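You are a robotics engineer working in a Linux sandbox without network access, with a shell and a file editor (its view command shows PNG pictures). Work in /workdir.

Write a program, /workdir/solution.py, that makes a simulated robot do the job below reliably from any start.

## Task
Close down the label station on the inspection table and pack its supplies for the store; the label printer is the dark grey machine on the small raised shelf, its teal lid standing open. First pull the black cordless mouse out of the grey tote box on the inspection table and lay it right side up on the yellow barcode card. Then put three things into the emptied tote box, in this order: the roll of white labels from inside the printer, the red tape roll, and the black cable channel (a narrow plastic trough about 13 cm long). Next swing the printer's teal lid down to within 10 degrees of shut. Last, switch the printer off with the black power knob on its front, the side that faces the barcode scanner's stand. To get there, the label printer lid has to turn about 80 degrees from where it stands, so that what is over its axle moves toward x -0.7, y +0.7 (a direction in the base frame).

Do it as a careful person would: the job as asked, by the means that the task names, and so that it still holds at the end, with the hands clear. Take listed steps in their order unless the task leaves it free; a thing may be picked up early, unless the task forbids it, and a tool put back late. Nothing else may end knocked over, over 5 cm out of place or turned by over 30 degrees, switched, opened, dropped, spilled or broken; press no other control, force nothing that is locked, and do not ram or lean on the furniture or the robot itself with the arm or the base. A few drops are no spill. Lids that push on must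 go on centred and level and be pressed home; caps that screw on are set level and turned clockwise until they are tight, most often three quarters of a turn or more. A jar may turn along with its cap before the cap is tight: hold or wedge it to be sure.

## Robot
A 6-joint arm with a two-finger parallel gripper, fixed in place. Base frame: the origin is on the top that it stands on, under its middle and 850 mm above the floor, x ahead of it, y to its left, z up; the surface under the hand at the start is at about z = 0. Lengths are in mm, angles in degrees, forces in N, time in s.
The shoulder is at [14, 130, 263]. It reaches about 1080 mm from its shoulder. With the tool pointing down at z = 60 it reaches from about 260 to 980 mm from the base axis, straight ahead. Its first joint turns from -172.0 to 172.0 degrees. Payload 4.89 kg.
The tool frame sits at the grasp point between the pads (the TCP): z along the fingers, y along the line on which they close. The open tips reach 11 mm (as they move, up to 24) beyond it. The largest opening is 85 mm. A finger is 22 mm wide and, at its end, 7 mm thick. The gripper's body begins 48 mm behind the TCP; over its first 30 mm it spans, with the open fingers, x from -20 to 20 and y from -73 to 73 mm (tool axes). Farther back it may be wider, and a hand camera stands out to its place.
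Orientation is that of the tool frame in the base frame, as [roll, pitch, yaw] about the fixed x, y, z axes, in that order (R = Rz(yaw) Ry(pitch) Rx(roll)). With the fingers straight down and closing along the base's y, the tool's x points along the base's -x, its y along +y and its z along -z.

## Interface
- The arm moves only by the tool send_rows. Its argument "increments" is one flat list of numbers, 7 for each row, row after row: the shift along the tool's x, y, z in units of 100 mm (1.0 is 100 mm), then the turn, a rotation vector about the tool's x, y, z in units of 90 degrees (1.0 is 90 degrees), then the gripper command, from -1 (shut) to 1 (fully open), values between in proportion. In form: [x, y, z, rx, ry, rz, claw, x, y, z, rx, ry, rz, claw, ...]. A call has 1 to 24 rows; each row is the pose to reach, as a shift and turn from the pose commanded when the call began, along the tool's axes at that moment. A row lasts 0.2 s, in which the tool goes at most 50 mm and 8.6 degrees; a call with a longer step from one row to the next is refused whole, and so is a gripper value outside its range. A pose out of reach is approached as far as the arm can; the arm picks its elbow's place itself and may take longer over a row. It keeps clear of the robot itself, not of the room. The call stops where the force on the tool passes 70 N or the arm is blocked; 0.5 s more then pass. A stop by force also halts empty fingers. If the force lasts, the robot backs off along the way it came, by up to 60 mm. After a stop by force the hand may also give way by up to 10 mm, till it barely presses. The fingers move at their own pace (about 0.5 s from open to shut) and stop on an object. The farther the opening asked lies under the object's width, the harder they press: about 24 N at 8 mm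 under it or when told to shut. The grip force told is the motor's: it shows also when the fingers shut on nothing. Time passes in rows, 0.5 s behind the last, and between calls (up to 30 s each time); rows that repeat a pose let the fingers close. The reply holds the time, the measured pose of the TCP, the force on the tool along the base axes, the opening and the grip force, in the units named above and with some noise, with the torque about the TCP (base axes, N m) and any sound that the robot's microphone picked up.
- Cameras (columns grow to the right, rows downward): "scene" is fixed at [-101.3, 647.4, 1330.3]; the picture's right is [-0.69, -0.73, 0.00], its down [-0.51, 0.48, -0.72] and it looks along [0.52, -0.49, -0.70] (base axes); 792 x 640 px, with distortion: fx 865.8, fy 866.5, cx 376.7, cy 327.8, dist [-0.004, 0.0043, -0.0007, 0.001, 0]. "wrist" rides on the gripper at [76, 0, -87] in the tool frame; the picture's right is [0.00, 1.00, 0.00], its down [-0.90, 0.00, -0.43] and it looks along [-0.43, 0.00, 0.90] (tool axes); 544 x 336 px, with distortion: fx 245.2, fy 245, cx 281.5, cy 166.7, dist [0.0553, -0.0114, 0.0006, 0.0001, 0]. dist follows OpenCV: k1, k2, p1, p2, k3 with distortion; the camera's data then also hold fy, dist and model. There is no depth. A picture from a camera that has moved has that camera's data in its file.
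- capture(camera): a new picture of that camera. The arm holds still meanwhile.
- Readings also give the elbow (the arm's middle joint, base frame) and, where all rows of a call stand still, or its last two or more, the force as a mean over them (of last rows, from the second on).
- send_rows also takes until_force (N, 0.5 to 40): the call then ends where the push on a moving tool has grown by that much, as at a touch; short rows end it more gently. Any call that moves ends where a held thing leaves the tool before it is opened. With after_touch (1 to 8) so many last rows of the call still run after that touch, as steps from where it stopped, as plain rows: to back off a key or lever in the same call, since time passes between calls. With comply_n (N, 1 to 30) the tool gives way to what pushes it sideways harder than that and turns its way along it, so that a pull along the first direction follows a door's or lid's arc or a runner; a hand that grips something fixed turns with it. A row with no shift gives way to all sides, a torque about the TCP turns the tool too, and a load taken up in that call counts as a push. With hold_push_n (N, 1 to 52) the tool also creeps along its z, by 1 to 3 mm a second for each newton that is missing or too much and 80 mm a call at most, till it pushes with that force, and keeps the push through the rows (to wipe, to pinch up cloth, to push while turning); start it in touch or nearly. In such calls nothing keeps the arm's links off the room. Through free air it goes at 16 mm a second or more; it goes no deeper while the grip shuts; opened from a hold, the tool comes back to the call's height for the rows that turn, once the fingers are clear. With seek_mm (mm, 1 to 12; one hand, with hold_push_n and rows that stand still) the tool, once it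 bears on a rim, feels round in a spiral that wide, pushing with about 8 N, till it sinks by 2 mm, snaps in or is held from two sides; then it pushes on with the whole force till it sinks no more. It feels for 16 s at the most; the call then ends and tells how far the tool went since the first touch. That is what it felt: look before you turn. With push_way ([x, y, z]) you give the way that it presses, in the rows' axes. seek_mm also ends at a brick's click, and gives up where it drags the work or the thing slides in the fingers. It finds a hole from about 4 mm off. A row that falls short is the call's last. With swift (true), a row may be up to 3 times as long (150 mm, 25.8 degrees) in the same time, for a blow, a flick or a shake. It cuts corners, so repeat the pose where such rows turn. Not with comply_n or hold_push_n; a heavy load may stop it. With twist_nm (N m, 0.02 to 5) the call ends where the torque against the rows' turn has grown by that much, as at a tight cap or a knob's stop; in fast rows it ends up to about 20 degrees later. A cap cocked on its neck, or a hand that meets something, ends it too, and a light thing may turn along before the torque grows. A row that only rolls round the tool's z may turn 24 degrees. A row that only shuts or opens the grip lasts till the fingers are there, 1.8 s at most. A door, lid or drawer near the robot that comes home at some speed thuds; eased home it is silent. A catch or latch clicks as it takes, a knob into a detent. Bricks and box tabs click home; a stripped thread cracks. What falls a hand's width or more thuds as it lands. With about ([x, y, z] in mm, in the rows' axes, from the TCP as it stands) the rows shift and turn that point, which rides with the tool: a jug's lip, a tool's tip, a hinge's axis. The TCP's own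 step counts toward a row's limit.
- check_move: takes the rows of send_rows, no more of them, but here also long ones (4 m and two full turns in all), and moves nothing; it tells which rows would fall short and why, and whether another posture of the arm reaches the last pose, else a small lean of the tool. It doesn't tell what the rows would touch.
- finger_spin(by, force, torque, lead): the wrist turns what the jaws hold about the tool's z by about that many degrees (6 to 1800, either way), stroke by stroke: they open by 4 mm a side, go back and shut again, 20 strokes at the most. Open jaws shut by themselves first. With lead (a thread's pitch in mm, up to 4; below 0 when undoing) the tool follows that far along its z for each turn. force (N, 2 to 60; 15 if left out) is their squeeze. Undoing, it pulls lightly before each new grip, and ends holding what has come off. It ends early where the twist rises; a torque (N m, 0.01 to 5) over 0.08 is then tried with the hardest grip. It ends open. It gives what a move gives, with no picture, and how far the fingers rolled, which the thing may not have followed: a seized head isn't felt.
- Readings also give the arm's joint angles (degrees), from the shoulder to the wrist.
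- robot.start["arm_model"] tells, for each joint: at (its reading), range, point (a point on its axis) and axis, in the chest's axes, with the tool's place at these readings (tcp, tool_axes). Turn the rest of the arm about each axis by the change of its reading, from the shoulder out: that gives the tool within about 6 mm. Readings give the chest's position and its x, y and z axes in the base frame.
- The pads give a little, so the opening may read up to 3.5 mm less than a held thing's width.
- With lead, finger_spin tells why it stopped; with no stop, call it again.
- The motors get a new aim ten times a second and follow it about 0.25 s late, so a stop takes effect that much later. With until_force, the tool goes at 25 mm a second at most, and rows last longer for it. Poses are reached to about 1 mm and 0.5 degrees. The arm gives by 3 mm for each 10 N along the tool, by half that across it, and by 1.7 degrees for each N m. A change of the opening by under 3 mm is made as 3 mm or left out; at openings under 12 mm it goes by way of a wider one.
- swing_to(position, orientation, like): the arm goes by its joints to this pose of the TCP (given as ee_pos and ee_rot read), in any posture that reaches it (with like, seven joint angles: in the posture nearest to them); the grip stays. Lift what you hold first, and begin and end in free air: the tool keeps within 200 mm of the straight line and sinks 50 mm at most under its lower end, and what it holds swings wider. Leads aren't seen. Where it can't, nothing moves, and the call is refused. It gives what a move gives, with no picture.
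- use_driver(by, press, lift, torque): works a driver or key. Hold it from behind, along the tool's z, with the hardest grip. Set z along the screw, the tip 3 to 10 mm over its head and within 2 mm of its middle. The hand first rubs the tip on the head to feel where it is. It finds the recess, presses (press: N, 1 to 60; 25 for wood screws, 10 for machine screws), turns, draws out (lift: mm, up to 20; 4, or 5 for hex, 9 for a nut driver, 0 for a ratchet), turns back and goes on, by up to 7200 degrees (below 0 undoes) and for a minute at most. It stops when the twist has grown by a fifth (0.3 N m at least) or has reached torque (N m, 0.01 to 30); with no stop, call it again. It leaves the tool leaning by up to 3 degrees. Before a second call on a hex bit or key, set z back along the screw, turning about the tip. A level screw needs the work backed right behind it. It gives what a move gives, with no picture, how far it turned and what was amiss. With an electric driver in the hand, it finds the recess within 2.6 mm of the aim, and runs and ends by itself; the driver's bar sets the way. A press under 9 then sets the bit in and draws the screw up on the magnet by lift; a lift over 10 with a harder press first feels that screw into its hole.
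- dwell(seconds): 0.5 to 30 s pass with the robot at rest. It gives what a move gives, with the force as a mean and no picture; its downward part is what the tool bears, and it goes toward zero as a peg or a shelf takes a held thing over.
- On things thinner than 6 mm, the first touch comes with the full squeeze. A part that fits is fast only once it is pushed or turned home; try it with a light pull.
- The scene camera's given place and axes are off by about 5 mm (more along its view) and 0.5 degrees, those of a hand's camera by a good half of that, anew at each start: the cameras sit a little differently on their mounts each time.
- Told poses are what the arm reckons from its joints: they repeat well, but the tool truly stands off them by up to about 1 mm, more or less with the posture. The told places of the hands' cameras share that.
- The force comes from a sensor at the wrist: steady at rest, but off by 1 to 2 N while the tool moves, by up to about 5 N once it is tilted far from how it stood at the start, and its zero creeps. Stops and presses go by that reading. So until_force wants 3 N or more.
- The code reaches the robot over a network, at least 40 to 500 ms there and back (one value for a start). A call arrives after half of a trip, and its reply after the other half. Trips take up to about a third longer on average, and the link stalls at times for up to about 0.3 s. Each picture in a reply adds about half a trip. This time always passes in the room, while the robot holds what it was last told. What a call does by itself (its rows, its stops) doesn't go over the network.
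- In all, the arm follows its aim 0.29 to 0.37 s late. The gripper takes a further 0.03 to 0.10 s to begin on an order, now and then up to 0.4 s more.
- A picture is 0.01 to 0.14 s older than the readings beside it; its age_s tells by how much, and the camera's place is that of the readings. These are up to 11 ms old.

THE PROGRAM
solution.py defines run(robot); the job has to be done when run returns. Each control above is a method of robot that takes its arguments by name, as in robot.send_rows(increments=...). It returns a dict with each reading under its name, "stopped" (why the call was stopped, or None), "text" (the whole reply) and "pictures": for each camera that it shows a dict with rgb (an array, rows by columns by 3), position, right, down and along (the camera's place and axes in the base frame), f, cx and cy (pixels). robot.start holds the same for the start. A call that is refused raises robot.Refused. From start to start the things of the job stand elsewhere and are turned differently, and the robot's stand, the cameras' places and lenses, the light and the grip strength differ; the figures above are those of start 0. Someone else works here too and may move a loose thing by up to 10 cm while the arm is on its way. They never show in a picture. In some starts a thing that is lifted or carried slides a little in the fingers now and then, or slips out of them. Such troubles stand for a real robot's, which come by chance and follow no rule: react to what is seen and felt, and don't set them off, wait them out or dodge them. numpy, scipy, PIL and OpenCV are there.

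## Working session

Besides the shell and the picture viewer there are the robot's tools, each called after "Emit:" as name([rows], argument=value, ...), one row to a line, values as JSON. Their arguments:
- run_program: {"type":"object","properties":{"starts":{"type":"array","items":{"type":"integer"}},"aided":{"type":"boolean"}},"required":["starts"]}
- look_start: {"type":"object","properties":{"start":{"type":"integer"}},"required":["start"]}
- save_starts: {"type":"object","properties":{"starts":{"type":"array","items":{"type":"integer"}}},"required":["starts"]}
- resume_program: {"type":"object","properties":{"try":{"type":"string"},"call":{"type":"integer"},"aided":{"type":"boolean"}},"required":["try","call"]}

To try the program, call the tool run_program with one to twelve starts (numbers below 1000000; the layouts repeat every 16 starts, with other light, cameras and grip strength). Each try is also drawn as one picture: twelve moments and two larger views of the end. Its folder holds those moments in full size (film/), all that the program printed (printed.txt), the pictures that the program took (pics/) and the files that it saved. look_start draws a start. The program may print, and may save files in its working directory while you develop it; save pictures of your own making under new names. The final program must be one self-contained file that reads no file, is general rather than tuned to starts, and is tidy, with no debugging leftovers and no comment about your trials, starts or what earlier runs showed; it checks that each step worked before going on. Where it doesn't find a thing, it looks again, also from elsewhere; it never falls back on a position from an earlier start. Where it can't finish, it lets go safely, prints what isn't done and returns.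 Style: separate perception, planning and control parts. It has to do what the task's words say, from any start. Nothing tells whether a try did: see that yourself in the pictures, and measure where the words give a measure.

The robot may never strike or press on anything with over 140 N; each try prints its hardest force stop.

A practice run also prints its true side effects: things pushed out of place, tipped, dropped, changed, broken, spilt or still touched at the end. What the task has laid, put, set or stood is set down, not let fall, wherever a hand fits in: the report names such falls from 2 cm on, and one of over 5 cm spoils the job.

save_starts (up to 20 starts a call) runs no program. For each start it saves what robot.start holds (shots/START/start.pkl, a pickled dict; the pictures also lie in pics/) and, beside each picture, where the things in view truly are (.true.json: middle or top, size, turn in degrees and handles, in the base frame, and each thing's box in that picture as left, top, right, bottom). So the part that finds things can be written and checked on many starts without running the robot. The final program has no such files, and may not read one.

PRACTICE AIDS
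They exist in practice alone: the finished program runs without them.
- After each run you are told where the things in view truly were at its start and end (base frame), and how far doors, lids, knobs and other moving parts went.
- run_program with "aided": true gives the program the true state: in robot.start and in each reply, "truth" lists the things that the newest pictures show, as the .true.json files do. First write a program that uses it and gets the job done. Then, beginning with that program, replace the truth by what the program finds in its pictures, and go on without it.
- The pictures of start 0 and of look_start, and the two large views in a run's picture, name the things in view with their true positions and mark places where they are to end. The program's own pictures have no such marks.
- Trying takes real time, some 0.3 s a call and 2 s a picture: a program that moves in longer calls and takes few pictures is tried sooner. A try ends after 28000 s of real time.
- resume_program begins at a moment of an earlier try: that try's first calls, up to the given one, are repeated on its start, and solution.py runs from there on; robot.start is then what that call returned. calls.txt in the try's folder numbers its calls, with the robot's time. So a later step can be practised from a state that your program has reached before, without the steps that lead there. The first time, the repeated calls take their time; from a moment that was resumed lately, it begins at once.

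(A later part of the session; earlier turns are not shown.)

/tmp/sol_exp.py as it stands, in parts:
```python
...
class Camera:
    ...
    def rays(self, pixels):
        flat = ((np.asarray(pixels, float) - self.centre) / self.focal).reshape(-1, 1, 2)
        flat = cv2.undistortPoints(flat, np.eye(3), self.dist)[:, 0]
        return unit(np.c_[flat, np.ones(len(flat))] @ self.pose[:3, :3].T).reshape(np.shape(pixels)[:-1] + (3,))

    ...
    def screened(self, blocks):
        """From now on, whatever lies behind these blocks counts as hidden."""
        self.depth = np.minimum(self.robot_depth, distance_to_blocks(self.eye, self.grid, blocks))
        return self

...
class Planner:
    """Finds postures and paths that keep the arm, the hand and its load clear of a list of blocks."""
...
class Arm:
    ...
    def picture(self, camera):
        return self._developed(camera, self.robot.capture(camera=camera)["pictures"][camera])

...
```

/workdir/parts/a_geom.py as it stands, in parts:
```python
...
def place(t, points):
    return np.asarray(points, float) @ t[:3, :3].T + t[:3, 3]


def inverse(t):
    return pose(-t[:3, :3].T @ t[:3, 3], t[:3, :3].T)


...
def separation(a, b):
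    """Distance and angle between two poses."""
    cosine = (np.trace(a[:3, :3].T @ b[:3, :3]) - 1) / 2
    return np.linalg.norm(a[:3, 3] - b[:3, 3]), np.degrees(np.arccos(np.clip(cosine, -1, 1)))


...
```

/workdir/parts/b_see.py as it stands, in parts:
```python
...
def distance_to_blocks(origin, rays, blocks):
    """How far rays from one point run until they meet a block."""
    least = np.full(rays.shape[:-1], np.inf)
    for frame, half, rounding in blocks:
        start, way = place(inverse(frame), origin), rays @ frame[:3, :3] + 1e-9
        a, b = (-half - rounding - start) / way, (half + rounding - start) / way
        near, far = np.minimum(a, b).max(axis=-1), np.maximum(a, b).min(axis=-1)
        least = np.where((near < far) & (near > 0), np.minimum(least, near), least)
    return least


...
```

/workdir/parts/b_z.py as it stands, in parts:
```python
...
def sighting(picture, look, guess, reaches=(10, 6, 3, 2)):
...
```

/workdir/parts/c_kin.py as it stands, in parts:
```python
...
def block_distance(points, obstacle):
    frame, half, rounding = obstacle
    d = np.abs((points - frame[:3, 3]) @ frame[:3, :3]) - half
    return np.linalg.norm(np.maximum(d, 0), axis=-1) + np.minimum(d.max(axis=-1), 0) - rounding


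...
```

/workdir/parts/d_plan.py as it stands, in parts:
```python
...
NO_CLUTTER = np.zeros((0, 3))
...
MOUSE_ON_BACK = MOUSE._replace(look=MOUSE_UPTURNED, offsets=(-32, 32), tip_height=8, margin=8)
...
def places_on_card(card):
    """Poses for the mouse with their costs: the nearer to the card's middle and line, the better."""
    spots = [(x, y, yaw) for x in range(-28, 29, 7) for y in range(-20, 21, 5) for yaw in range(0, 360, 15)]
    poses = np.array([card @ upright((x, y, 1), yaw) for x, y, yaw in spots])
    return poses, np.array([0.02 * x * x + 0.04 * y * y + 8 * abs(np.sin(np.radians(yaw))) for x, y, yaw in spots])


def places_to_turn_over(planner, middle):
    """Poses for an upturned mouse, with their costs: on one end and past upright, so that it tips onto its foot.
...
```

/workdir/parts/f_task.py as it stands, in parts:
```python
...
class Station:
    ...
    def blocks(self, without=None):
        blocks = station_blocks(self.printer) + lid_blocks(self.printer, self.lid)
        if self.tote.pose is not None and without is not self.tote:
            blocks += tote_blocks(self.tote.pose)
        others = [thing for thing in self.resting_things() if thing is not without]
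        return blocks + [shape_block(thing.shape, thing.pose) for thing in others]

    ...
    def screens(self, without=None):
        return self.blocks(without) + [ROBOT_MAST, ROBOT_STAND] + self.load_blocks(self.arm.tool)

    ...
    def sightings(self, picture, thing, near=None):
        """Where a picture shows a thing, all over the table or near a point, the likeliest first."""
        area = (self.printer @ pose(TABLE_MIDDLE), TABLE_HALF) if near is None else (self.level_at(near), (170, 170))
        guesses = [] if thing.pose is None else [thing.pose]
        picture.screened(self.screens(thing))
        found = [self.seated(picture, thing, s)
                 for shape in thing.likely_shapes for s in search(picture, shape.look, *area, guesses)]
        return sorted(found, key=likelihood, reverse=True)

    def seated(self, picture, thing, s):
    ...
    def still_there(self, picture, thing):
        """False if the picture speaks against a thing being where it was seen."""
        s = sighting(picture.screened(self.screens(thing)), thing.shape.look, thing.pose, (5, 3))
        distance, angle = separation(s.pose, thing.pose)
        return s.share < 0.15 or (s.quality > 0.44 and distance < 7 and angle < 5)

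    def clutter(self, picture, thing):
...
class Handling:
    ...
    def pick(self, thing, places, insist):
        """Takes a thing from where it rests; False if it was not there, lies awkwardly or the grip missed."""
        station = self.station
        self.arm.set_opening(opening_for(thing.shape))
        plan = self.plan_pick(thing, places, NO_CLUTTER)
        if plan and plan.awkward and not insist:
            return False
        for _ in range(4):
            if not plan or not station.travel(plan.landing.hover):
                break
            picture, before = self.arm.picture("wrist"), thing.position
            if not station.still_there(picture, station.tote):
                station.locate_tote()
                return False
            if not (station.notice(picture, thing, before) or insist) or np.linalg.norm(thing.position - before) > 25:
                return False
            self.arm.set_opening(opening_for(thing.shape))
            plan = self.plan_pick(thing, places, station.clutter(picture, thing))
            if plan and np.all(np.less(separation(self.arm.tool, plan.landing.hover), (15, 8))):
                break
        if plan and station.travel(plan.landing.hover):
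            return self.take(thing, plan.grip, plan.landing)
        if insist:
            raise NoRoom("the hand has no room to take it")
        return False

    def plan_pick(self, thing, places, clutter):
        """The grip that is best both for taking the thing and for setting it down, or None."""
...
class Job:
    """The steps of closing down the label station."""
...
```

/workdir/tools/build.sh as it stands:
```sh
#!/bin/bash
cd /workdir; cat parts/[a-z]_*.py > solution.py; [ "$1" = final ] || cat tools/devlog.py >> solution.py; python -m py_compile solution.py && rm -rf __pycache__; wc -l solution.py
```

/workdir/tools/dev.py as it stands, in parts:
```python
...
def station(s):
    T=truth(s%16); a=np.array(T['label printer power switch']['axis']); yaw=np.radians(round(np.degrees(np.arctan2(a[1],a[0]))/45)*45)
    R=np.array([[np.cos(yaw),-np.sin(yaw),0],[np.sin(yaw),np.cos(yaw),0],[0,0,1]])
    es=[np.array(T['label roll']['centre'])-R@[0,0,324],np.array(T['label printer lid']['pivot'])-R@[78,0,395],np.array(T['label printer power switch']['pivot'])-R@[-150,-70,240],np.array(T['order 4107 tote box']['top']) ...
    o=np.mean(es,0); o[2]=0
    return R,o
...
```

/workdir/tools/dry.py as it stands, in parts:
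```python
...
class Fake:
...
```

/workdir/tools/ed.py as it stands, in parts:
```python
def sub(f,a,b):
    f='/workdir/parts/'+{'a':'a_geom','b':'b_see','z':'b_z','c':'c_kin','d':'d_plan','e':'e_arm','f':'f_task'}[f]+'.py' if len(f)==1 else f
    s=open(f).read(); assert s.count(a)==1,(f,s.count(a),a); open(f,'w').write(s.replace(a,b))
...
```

View /workdir/view/a.png

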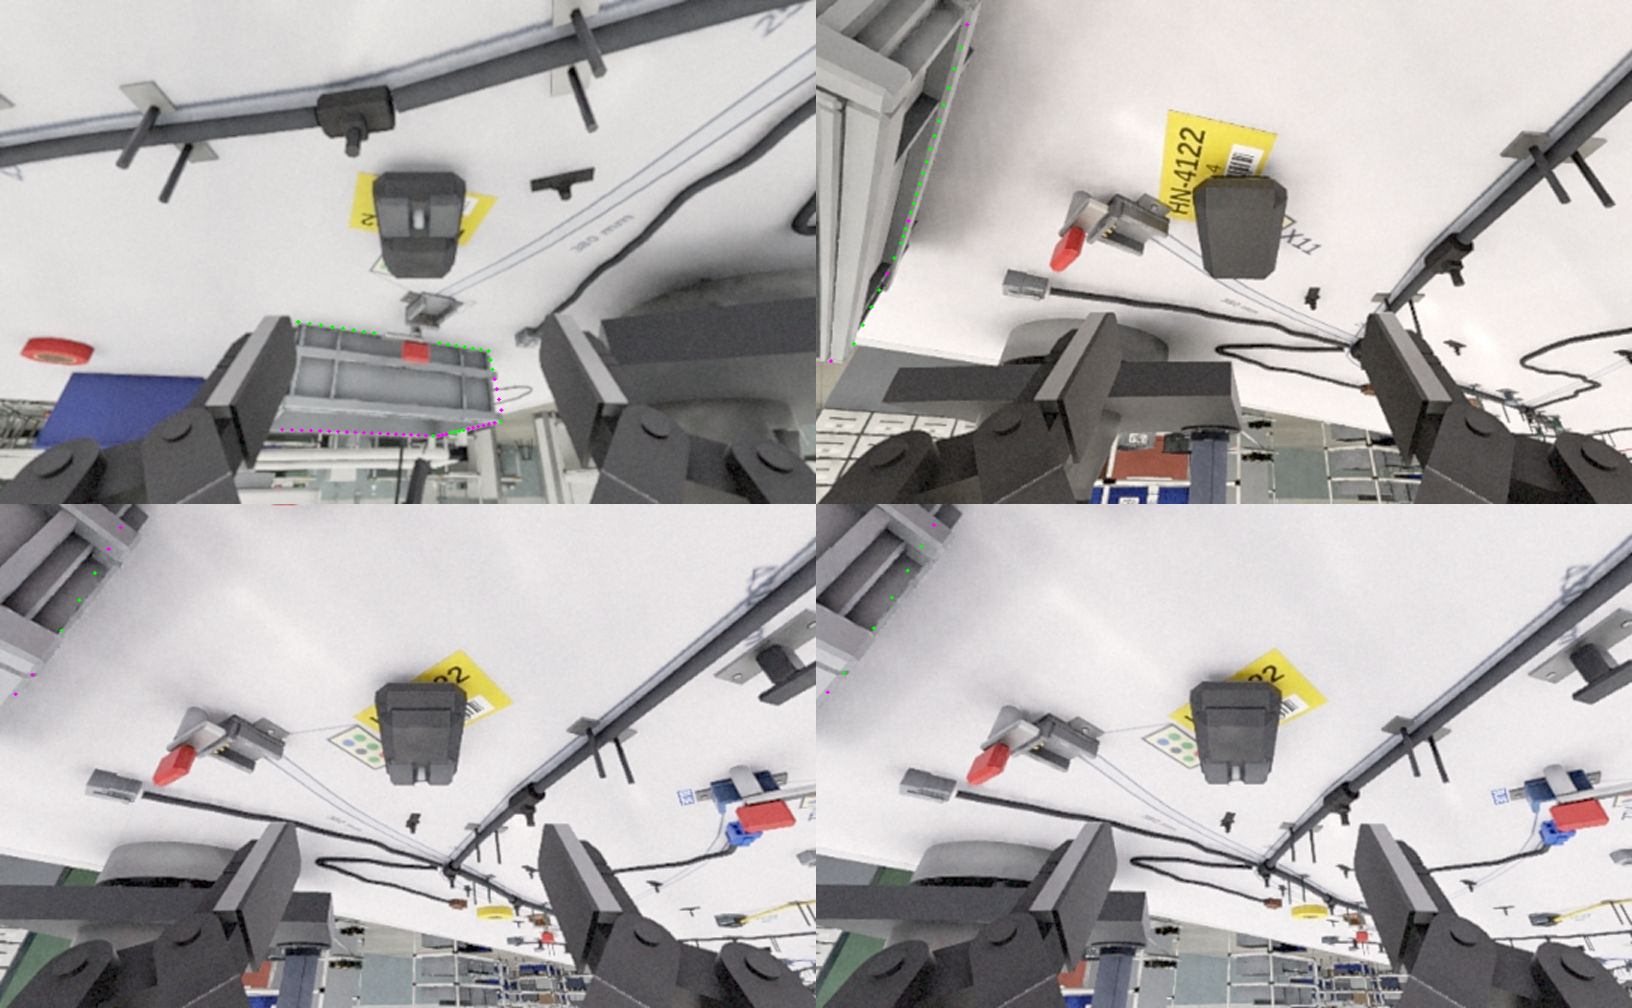

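```bash
cd /workdir && cat tools/ed.py && python - <<'E'
import sys;sys.path.insert(0,'tools')
from ed import *
sub('f','''        s = sighting(picture.screened(self.screens(thing)), thing.shape.look, thing.pose, (5, 3))
        distance, angle = separation(s.pose, thing.pose)
        return s.share < 0.15 or (s.quality > 0.44 and distance < 7 and angle < 5)
''','''        picture.screened(self.screens(thing))
        believed, fitted = (sighting(picture, thing.shape.look, thing.pose, reaches) for reaches in ((), (5, 3)))
        is_near = np.all(np.less(separation(fitted.pose, thing.pose), (7, 5)))
        return believed.share < 0.15 or believed.quality > 0.75 or (fitted.quality > 0.44 and is_near)
''')
sub('f','''            if not station.still_there(picture, station.tote):
''','''            if not (insist or station.still_there(picture, station.tote)):
''')
E
cat tools/dry.py | head -60
cat > /tmp/p.py <<'E'
import sys,time;sys.path.insert(0,'/workdir/tools')
from dry import *
import cProfile,pstats
n=int(sys.argv[1]);F=Fake(n);job=F.job=Job(F);st=job.station;st.printer=F.S;H=job.handling
for t in (st.tote,st.card,st.tape,st.channel): t.pose=F.at[t.name]
st.mouse.pose=F.at['mouse']
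if sys.argv[2]=='b':
    st.mouse.shape=MOUSE_ON_BACK;pl=lambda:places_to_turn_over(Planner(F.kin,st.blocks(st.mouse),82),st.card.pose)
else: pl=lambda:places_on_card(st.card.pose)
p=cProfile.Profile();p.enable();r=H.plan_pick(st.mouse,pl,NO_CLUTTER);p.disable()
pstats.Stats(p).sort_stats('cumtime').print_stats(16)
E
python /tmp/p.py 5 u | grep -v "^$" | cut -c1-130 | head -22; python /tmp/p.py 5 b | grep -v "^$"| cut -c1-130 | head -22
```

```text
def sub(f,a,b):
    f='/workdir/parts/'+{'a':'a_geom','b':'b_see','z':'b_z','c':'c_kin','d':'d_plan','e':'e_arm','f':'f_task'}[f]+'.py' if len(f)==1 else f
    s=open(f).read(); assert s.count(a)==1,(f,s.count(a),a); open(f,'w').write(s.replace(a,b))
def cut(f,a,b,new):
    f='/workdir/parts/'+{'a':'a_geom','b':'b_see','z':'b_z','c':'c_kin','d':'d_plan','e':'e_arm','f':'f_task'}[f]+'.py' if len(f)==1 else f
    s=open(f).read(); assert s.count(a)==1,(f,s.count(a),a); i=s.index(a); j=s.index(b,i) if b else len(s); open(f,'w').write(s[:i]+new+s[j:])
import sys,time;sys.path.insert(0,'/workdir/tools')
import lib
from lib import *
G=lib.__dict__
class Fake:
    class Refused(Exception): pass
    def __init__(s,n,move=None):
        s.start=dev.load_start(n);s.kin=Kinematics(s.start);s.r=dict(s.start);s.S=Sof(n);s.n=0;s.t=0
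        s.at={'mouse':tpose(n,'cordless mouse'),'barcode card':tpose(n,'route card'),'red tape roll':tpose(n,'tape roll'),'cable channel':tpose(n,'cable channel'),'tote box':s.S@pose((-260,-285,0)),'label roll':s.S@CRADLE}
        if move: move(s)
        s.T=pose(s.r['ee_pos'],Rotation.from_euler('xyz',s.r['ee_rot'],degrees=True).as_matrix());s.held=None;s.lid=85;s.knob=45;s.out=[];s.least={}
    def send_rows(s,increments,until_force=None):
        T0=s.T;R=np.reshape(increments,(-1,7));s.n+=1;s.t+=.2*len(R)+.8;stop=None;st=s.job.station;Q=[]
        for r in R:
            T=T0@pose(r[:3]*100,Rotation.from_rotvec(r[3:6]*np.pi/2).as_matrix());d,a=separation(s.T,T);assert d<50 and a<8.6,(d,a)
            if s.held and until_force==5 and T[2,3]<s.rest: stop='touch';break
            if until_force==15 and s.step=='lid' and s.r['finger_gap']==0 and place(inverse(s.S),T[:3,3])[2]<416: stop='touch';s.lid=0;break
            s.T=T;q=s.kin.solve(T)[0]
            if np.isnan(q).any(): s.out.append('UNREACH');continue
            Q.append(q)
        g=(R[-1,6]+1)*42.5;p=place(inverse(s.S),s.T[:3,3])
        if g<1 and not s.held:
            near=[t for t in(st.mouse,st.roll,st.tape,st.channel) if s.at[t.name] is not None and np.linalg.norm(s.at[t.name][:3,3]+t.shape.size[2]/2*EZ-s.T[:3,3])<45]
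            if near: s.held=near[0]
        if g>1 and s.held: s.at[s.held.name]=None;s.pending=s.held;s.held=None
        if s.held: g=s.held.shape.width
        elif g<1 and np.linalg.norm(p-KNOB)<45: g=8.5;s.knob=-45
        if 19<g<21: s.lid=25
        s.r=dict(s.r,ee_pos=s.T[:3,3],ee_rot=Rotation.from_matrix(s.T[:3,:3]).as_euler('xyz',degrees=True),finger_gap=g,stopped=stop)
        if Q:
            s.r['joint angles']=np.insert(Q[-1],2,0)
            if st.printer is not None:
                c=Planner(s.kin,station_blocks(s.S)+tote_blocks(s.at['tote box'])+(lid_blocks(s.S,85) if s.step in('survey','mouse','roll','tape','channel') else []),g).clearance(np.array(Q),True).min();s.least[s.step]=min(s.least.get(s.step,99),round(c))
        return s.r
    def capture(s,camera):
        s.n+=1;d=dict(s.start['pictures'][camera])
        if camera=='wrist': C=s.T@s.job.arm.told_mount;d.update(position=C[:3,3],right=C[:3,0],down=C[:3,1],along=C[:3,2])
        return dict(s.r,pictures={camera:d})
def dry(n,move=None,verbose=True):
    F=Fake(n,move);job=F.job=Job(F);st=job.station
    G['find_printer']=lambda p:(F.S,1);G['find_lid_angle']=lambda p,S:(F.lid,1);G['find_knob_angle']=lambda p,S:(F.knob,1);G['lamp_is_lit']=lambda p,S:F.knob>0
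    G['support']=lambda m:1;G['find_clutter']=lambda *a:NO_CLUTTER
    st.refit_printer=lambda p:st.panel_pictures.append(p) if F.step=='survey' else None
    def sight(p,look,T,*a):
        P,_,act=(v[0] for v in look.edges.seen_from(p.eye,T[None]));return Sighting(T,look,1,(p.shows(P)&act).sum()/act.sum())
    G['sighting']=sight;G['stray_yellow']=lambda *a:0;G['find_roll_in_printer']=lambda p,S:F.at['label roll']
    def sightings(p,th,near=None):
        if F.at[th.name] is None: F.at[th.name]=th.pose
        return [sight(p.screened(st.screens(th)),th.shape.look,F.at[th.name])]
    st.sightings=sightings
    H=job.handling;pp=H.plan_pick;lf=H.landings_for;mv=st.move
    def plan(th,*a):
        r=pp(th,*a);F.pick=f'{th.name[:5]} t{r[0].tilt} l{np.degrees(np.arcsin(r[1].tool[2,1])):.0f} c{r[1].cost:.0f}';return r
    H.plan_pick=plan
    def move(poses,*a,**k):
        if k.get('until_force')==5:
            F.rest=poses[0][2,3]+27;T=shifted(poses[0],28*EZ);tg=F.at['barcode card' if F.held is st.mouse else 'tote box']
            e=inverse(tg)@T@inverse(st.grip.tool);c=Planner(F.kin,st.blocks(),release_opening(F.held.shape),load_balls(st.held.shape,st.grip) if F.held is not st.roll else np.zeros((0,4))).path_clearance([T],True)
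            F.out.append(f"{F.pick if F.held is not st.roll else 'roll'}>({e[0,3]:.0f},{e[1,3]:.0f},{yaw_of(e):.0f})c{c:.0f}")
        return mv(poses,*a,**k)
         140764 function calls in 1.841 seconds
   Ordered by: cumulative time
   List reduced from 193 to 16 due to restriction <16>
   ncalls  tottime  percall  cumtime  percall filename:lineno(function)
        1    0.000    0.000    1.841    1.841 /workdir/parts/f_task.py:320(plan_pick)
       11    0.009    0.001    1.787    0.162 /workdir/parts/d_plan.py:163(landings)
        3    0.000    0.000    1.674    0.558 {built-in method builtins.next}
     1140    0.316    0.000    1.515    0.001 /workdir/parts/c_kin.py:112(block_distance)
     7140    1.251    0.000    1.251    0.000 {method 'reduce' of 'numpy.ufunc' objects}
       32    0.074    0.002    1.074    0.034 /workdir/parts/c_kin.py:139(clearance)
     1154    0.001    0.000    0.811    0.001 {method 'max' of 'numpy.ndarray' objects}
        4    0.002    0.001    0.672    0.168 /workdir/parts/c_kin.py:118(room_among)
       28    0.000    0.000    0.087    0.003 /workdir/parts/c_kin.py:161(path_clearance)
        1    0.000    0.000    0.031    0.031 /tmp/p.py:9(<lambda>)
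        1    0.006    0.006    0.031    0.031 /workdir/parts/d_plan.py:117(places_on_card)
     1948    0.001    0.000    0.025    0.000 /workdir/parts/a_geom.py:31(upright)
         711525 function calls in 10.822 seconds
   Ordered by: cumulative time
   List reduced from 195 to 16 due to restriction <16>
   ncalls  tottime  percall  cumtime  percall filename:lineno(function)
        1    0.001    0.001   10.823   10.823 /workdir/parts/f_task.py:320(plan_pick)
       84    0.049    0.001   10.375    0.124 /workdir/parts/d_plan.py:163(landings)
       14    0.000    0.000    9.582    0.684 {built-in method builtins.next}
    10582    2.015    0.000    9.249    0.001 /workdir/parts/c_kin.py:112(block_distance)
    48137    7.409    0.000    7.409    0.000 {method 'reduce' of 'numpy.ufunc' objects}
       14    0.013    0.001    5.545    0.396 /workdir/parts/c_kin.py:118(room_among)
      318    0.332    0.001    4.895    0.015 /workdir/parts/c_kin.py:139(clearance)
    10731    0.005    0.000    4.829    0.000 {method 'max' of 'numpy.ndarray' objects}
      301    0.002    0.000    0.865    0.003 /workdir/parts/c_kin.py:161(path_clearance)
        1    0.000    0.000    0.422    0.422 /tmp/p.py:8(<lambda>)
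        1    0.005    0.005    0.421    0.421 /workdir/parts/d_plan.py:124(places_to_turn_over)
      149    0.002    0.000    0.163    0.001 /workdir/parts/a_geom.py:88(line)
```

```bash
cd /workdir && python - <<'E'
import sys;sys.path.insert(0,'tools')
from ed import *
sub('c','''    d = np.abs((points - frame[:3, 3]) @ frame[:3, :3]) - half
    return np.linalg.norm(np.maximum(d, 0), axis=-1) + np.minimum(d.max(axis=-1), 0) - rounding
''','''    beyond = np.abs(frame[:3, :3].T @ np.reshape(points - frame[:3, 3], (-1, 3)).T) - half[:, None]
    distance = np.linalg.norm(np.maximum(beyond, 0), axis=0) + np.minimum(beyond.max(axis=0), 0)
    return distance.reshape(np.shape(points)[:-1]) - rounding
''')
sub('b','''    least = np.full(rays.shape[:-1], np.inf)
    for frame, half, rounding in blocks:
        start, way = place(inverse(frame), origin), rays @ frame[:3, :3] + 1e-9
        a, b = (-half - rounding - start) / way, (half + rounding - start) / way
        near, far = np.minimum(a, b).max(axis=-1), np.maximum(a, b).min(axis=-1)
        least = np.where((near < far) & (near > 0), np.minimum(least, near), least)
    return least
''','''    columns = rays.reshape(-1, 3).T
    least = np.full(columns.shape[1], np.inf)
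    for frame, half, rounding in blocks:
        start, way = place(inverse(frame), origin), frame[:3, :3].T @ columns + 1e-9
        a, b = ((side * (half + rounding) - start)[:, None] / way for side in (-1, 1))
        near, far = np.minimum(a, b).max(axis=0), np.maximum(a, b).min(axis=0)
        least = np.where((near < far) & (near > 0), np.minimum(least, near), least)
    return least.reshape(rays.shape[:-1])
''')
E
python /tmp/p.py 5 u | grep -v "^$" | cut -c1-130 | head -10; python /tmp/p.py 5 b | grep -v "^$"| cut -c1-130 | head -10; time python tools/dry.py 3 11 | cut -c1-400
```

```text
         149884 function calls in 0.714 seconds
   Ordered by: cumulative time
   List reduced from 197 to 16 due to restriction <16>
   ncalls  tottime  percall  cumtime  percall filename:lineno(function)
        1    0.000    0.000    0.714    0.714 /workdir/parts/f_task.py:320(plan_pick)
       11    0.011    0.001    0.657    0.060 /workdir/parts/d_plan.py:163(landings)
        3    0.000    0.000    0.596    0.199 {built-in method builtins.next}
       32    0.074    0.002    0.391    0.012 /workdir/parts/c_kin.py:140(clearance)
     1140    0.250    0.000    0.376    0.000 /workdir/parts/c_kin.py:112(block_distance)
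        4    0.006    0.002    0.222    0.056 /workdir/parts/c_kin.py:119(room_among)
         796181 function calls in 4.269 seconds
   Ordered by: cumulative time
   List reduced from 199 to 16 due to restriction <16>
   ncalls  tottime  percall  cumtime  percall filename:lineno(function)
        1    0.001    0.001    4.269    4.269 /workdir/parts/f_task.py:320(plan_pick)
       84    0.075    0.001    4.070    0.048 /workdir/parts/d_plan.py:163(landings)
       14    0.000    0.000    3.509    0.251 {built-in method builtins.next}
    10582    1.973    0.000    2.726    0.000 /workdir/parts/c_kin.py:112(block_distance)
      318    0.346    0.001    2.109    0.007 /workdir/parts/c_kin.py:140(clearance)
       14    0.011    0.001    1.748    0.125 /workdir/parts/c_kin.py:119(room_among)
3 mouse t10 l0 c2>(-0,-0,0)c19 | roll>(84,0,180)c19 | red t t-20 l0 c4>(-84,10,30)c13 | cable t0 l0 c5>(-0,10,120)c5 [23, 13, 6, 13, 6, 10, 13, 28] 128 314 14s
11 mouse t10 l0 c2>(21,-15,180)c9 | roll>(84,0,180)c19 | red t t-10 l0 c2>(-84,-10,60)c14 | cable t0 l0 c5>(0,-10,-120)c5 [26, 11, 3, 14, 6, 10, 13, 37] 130 333 23s
real	0m37.072s
user	1m3.340s
sys	0m2.882s
```

```bash
cd /workdir && tools/build.sh && cp -r parts /tmp/parts_024
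```

```text
2004 solution.py
```

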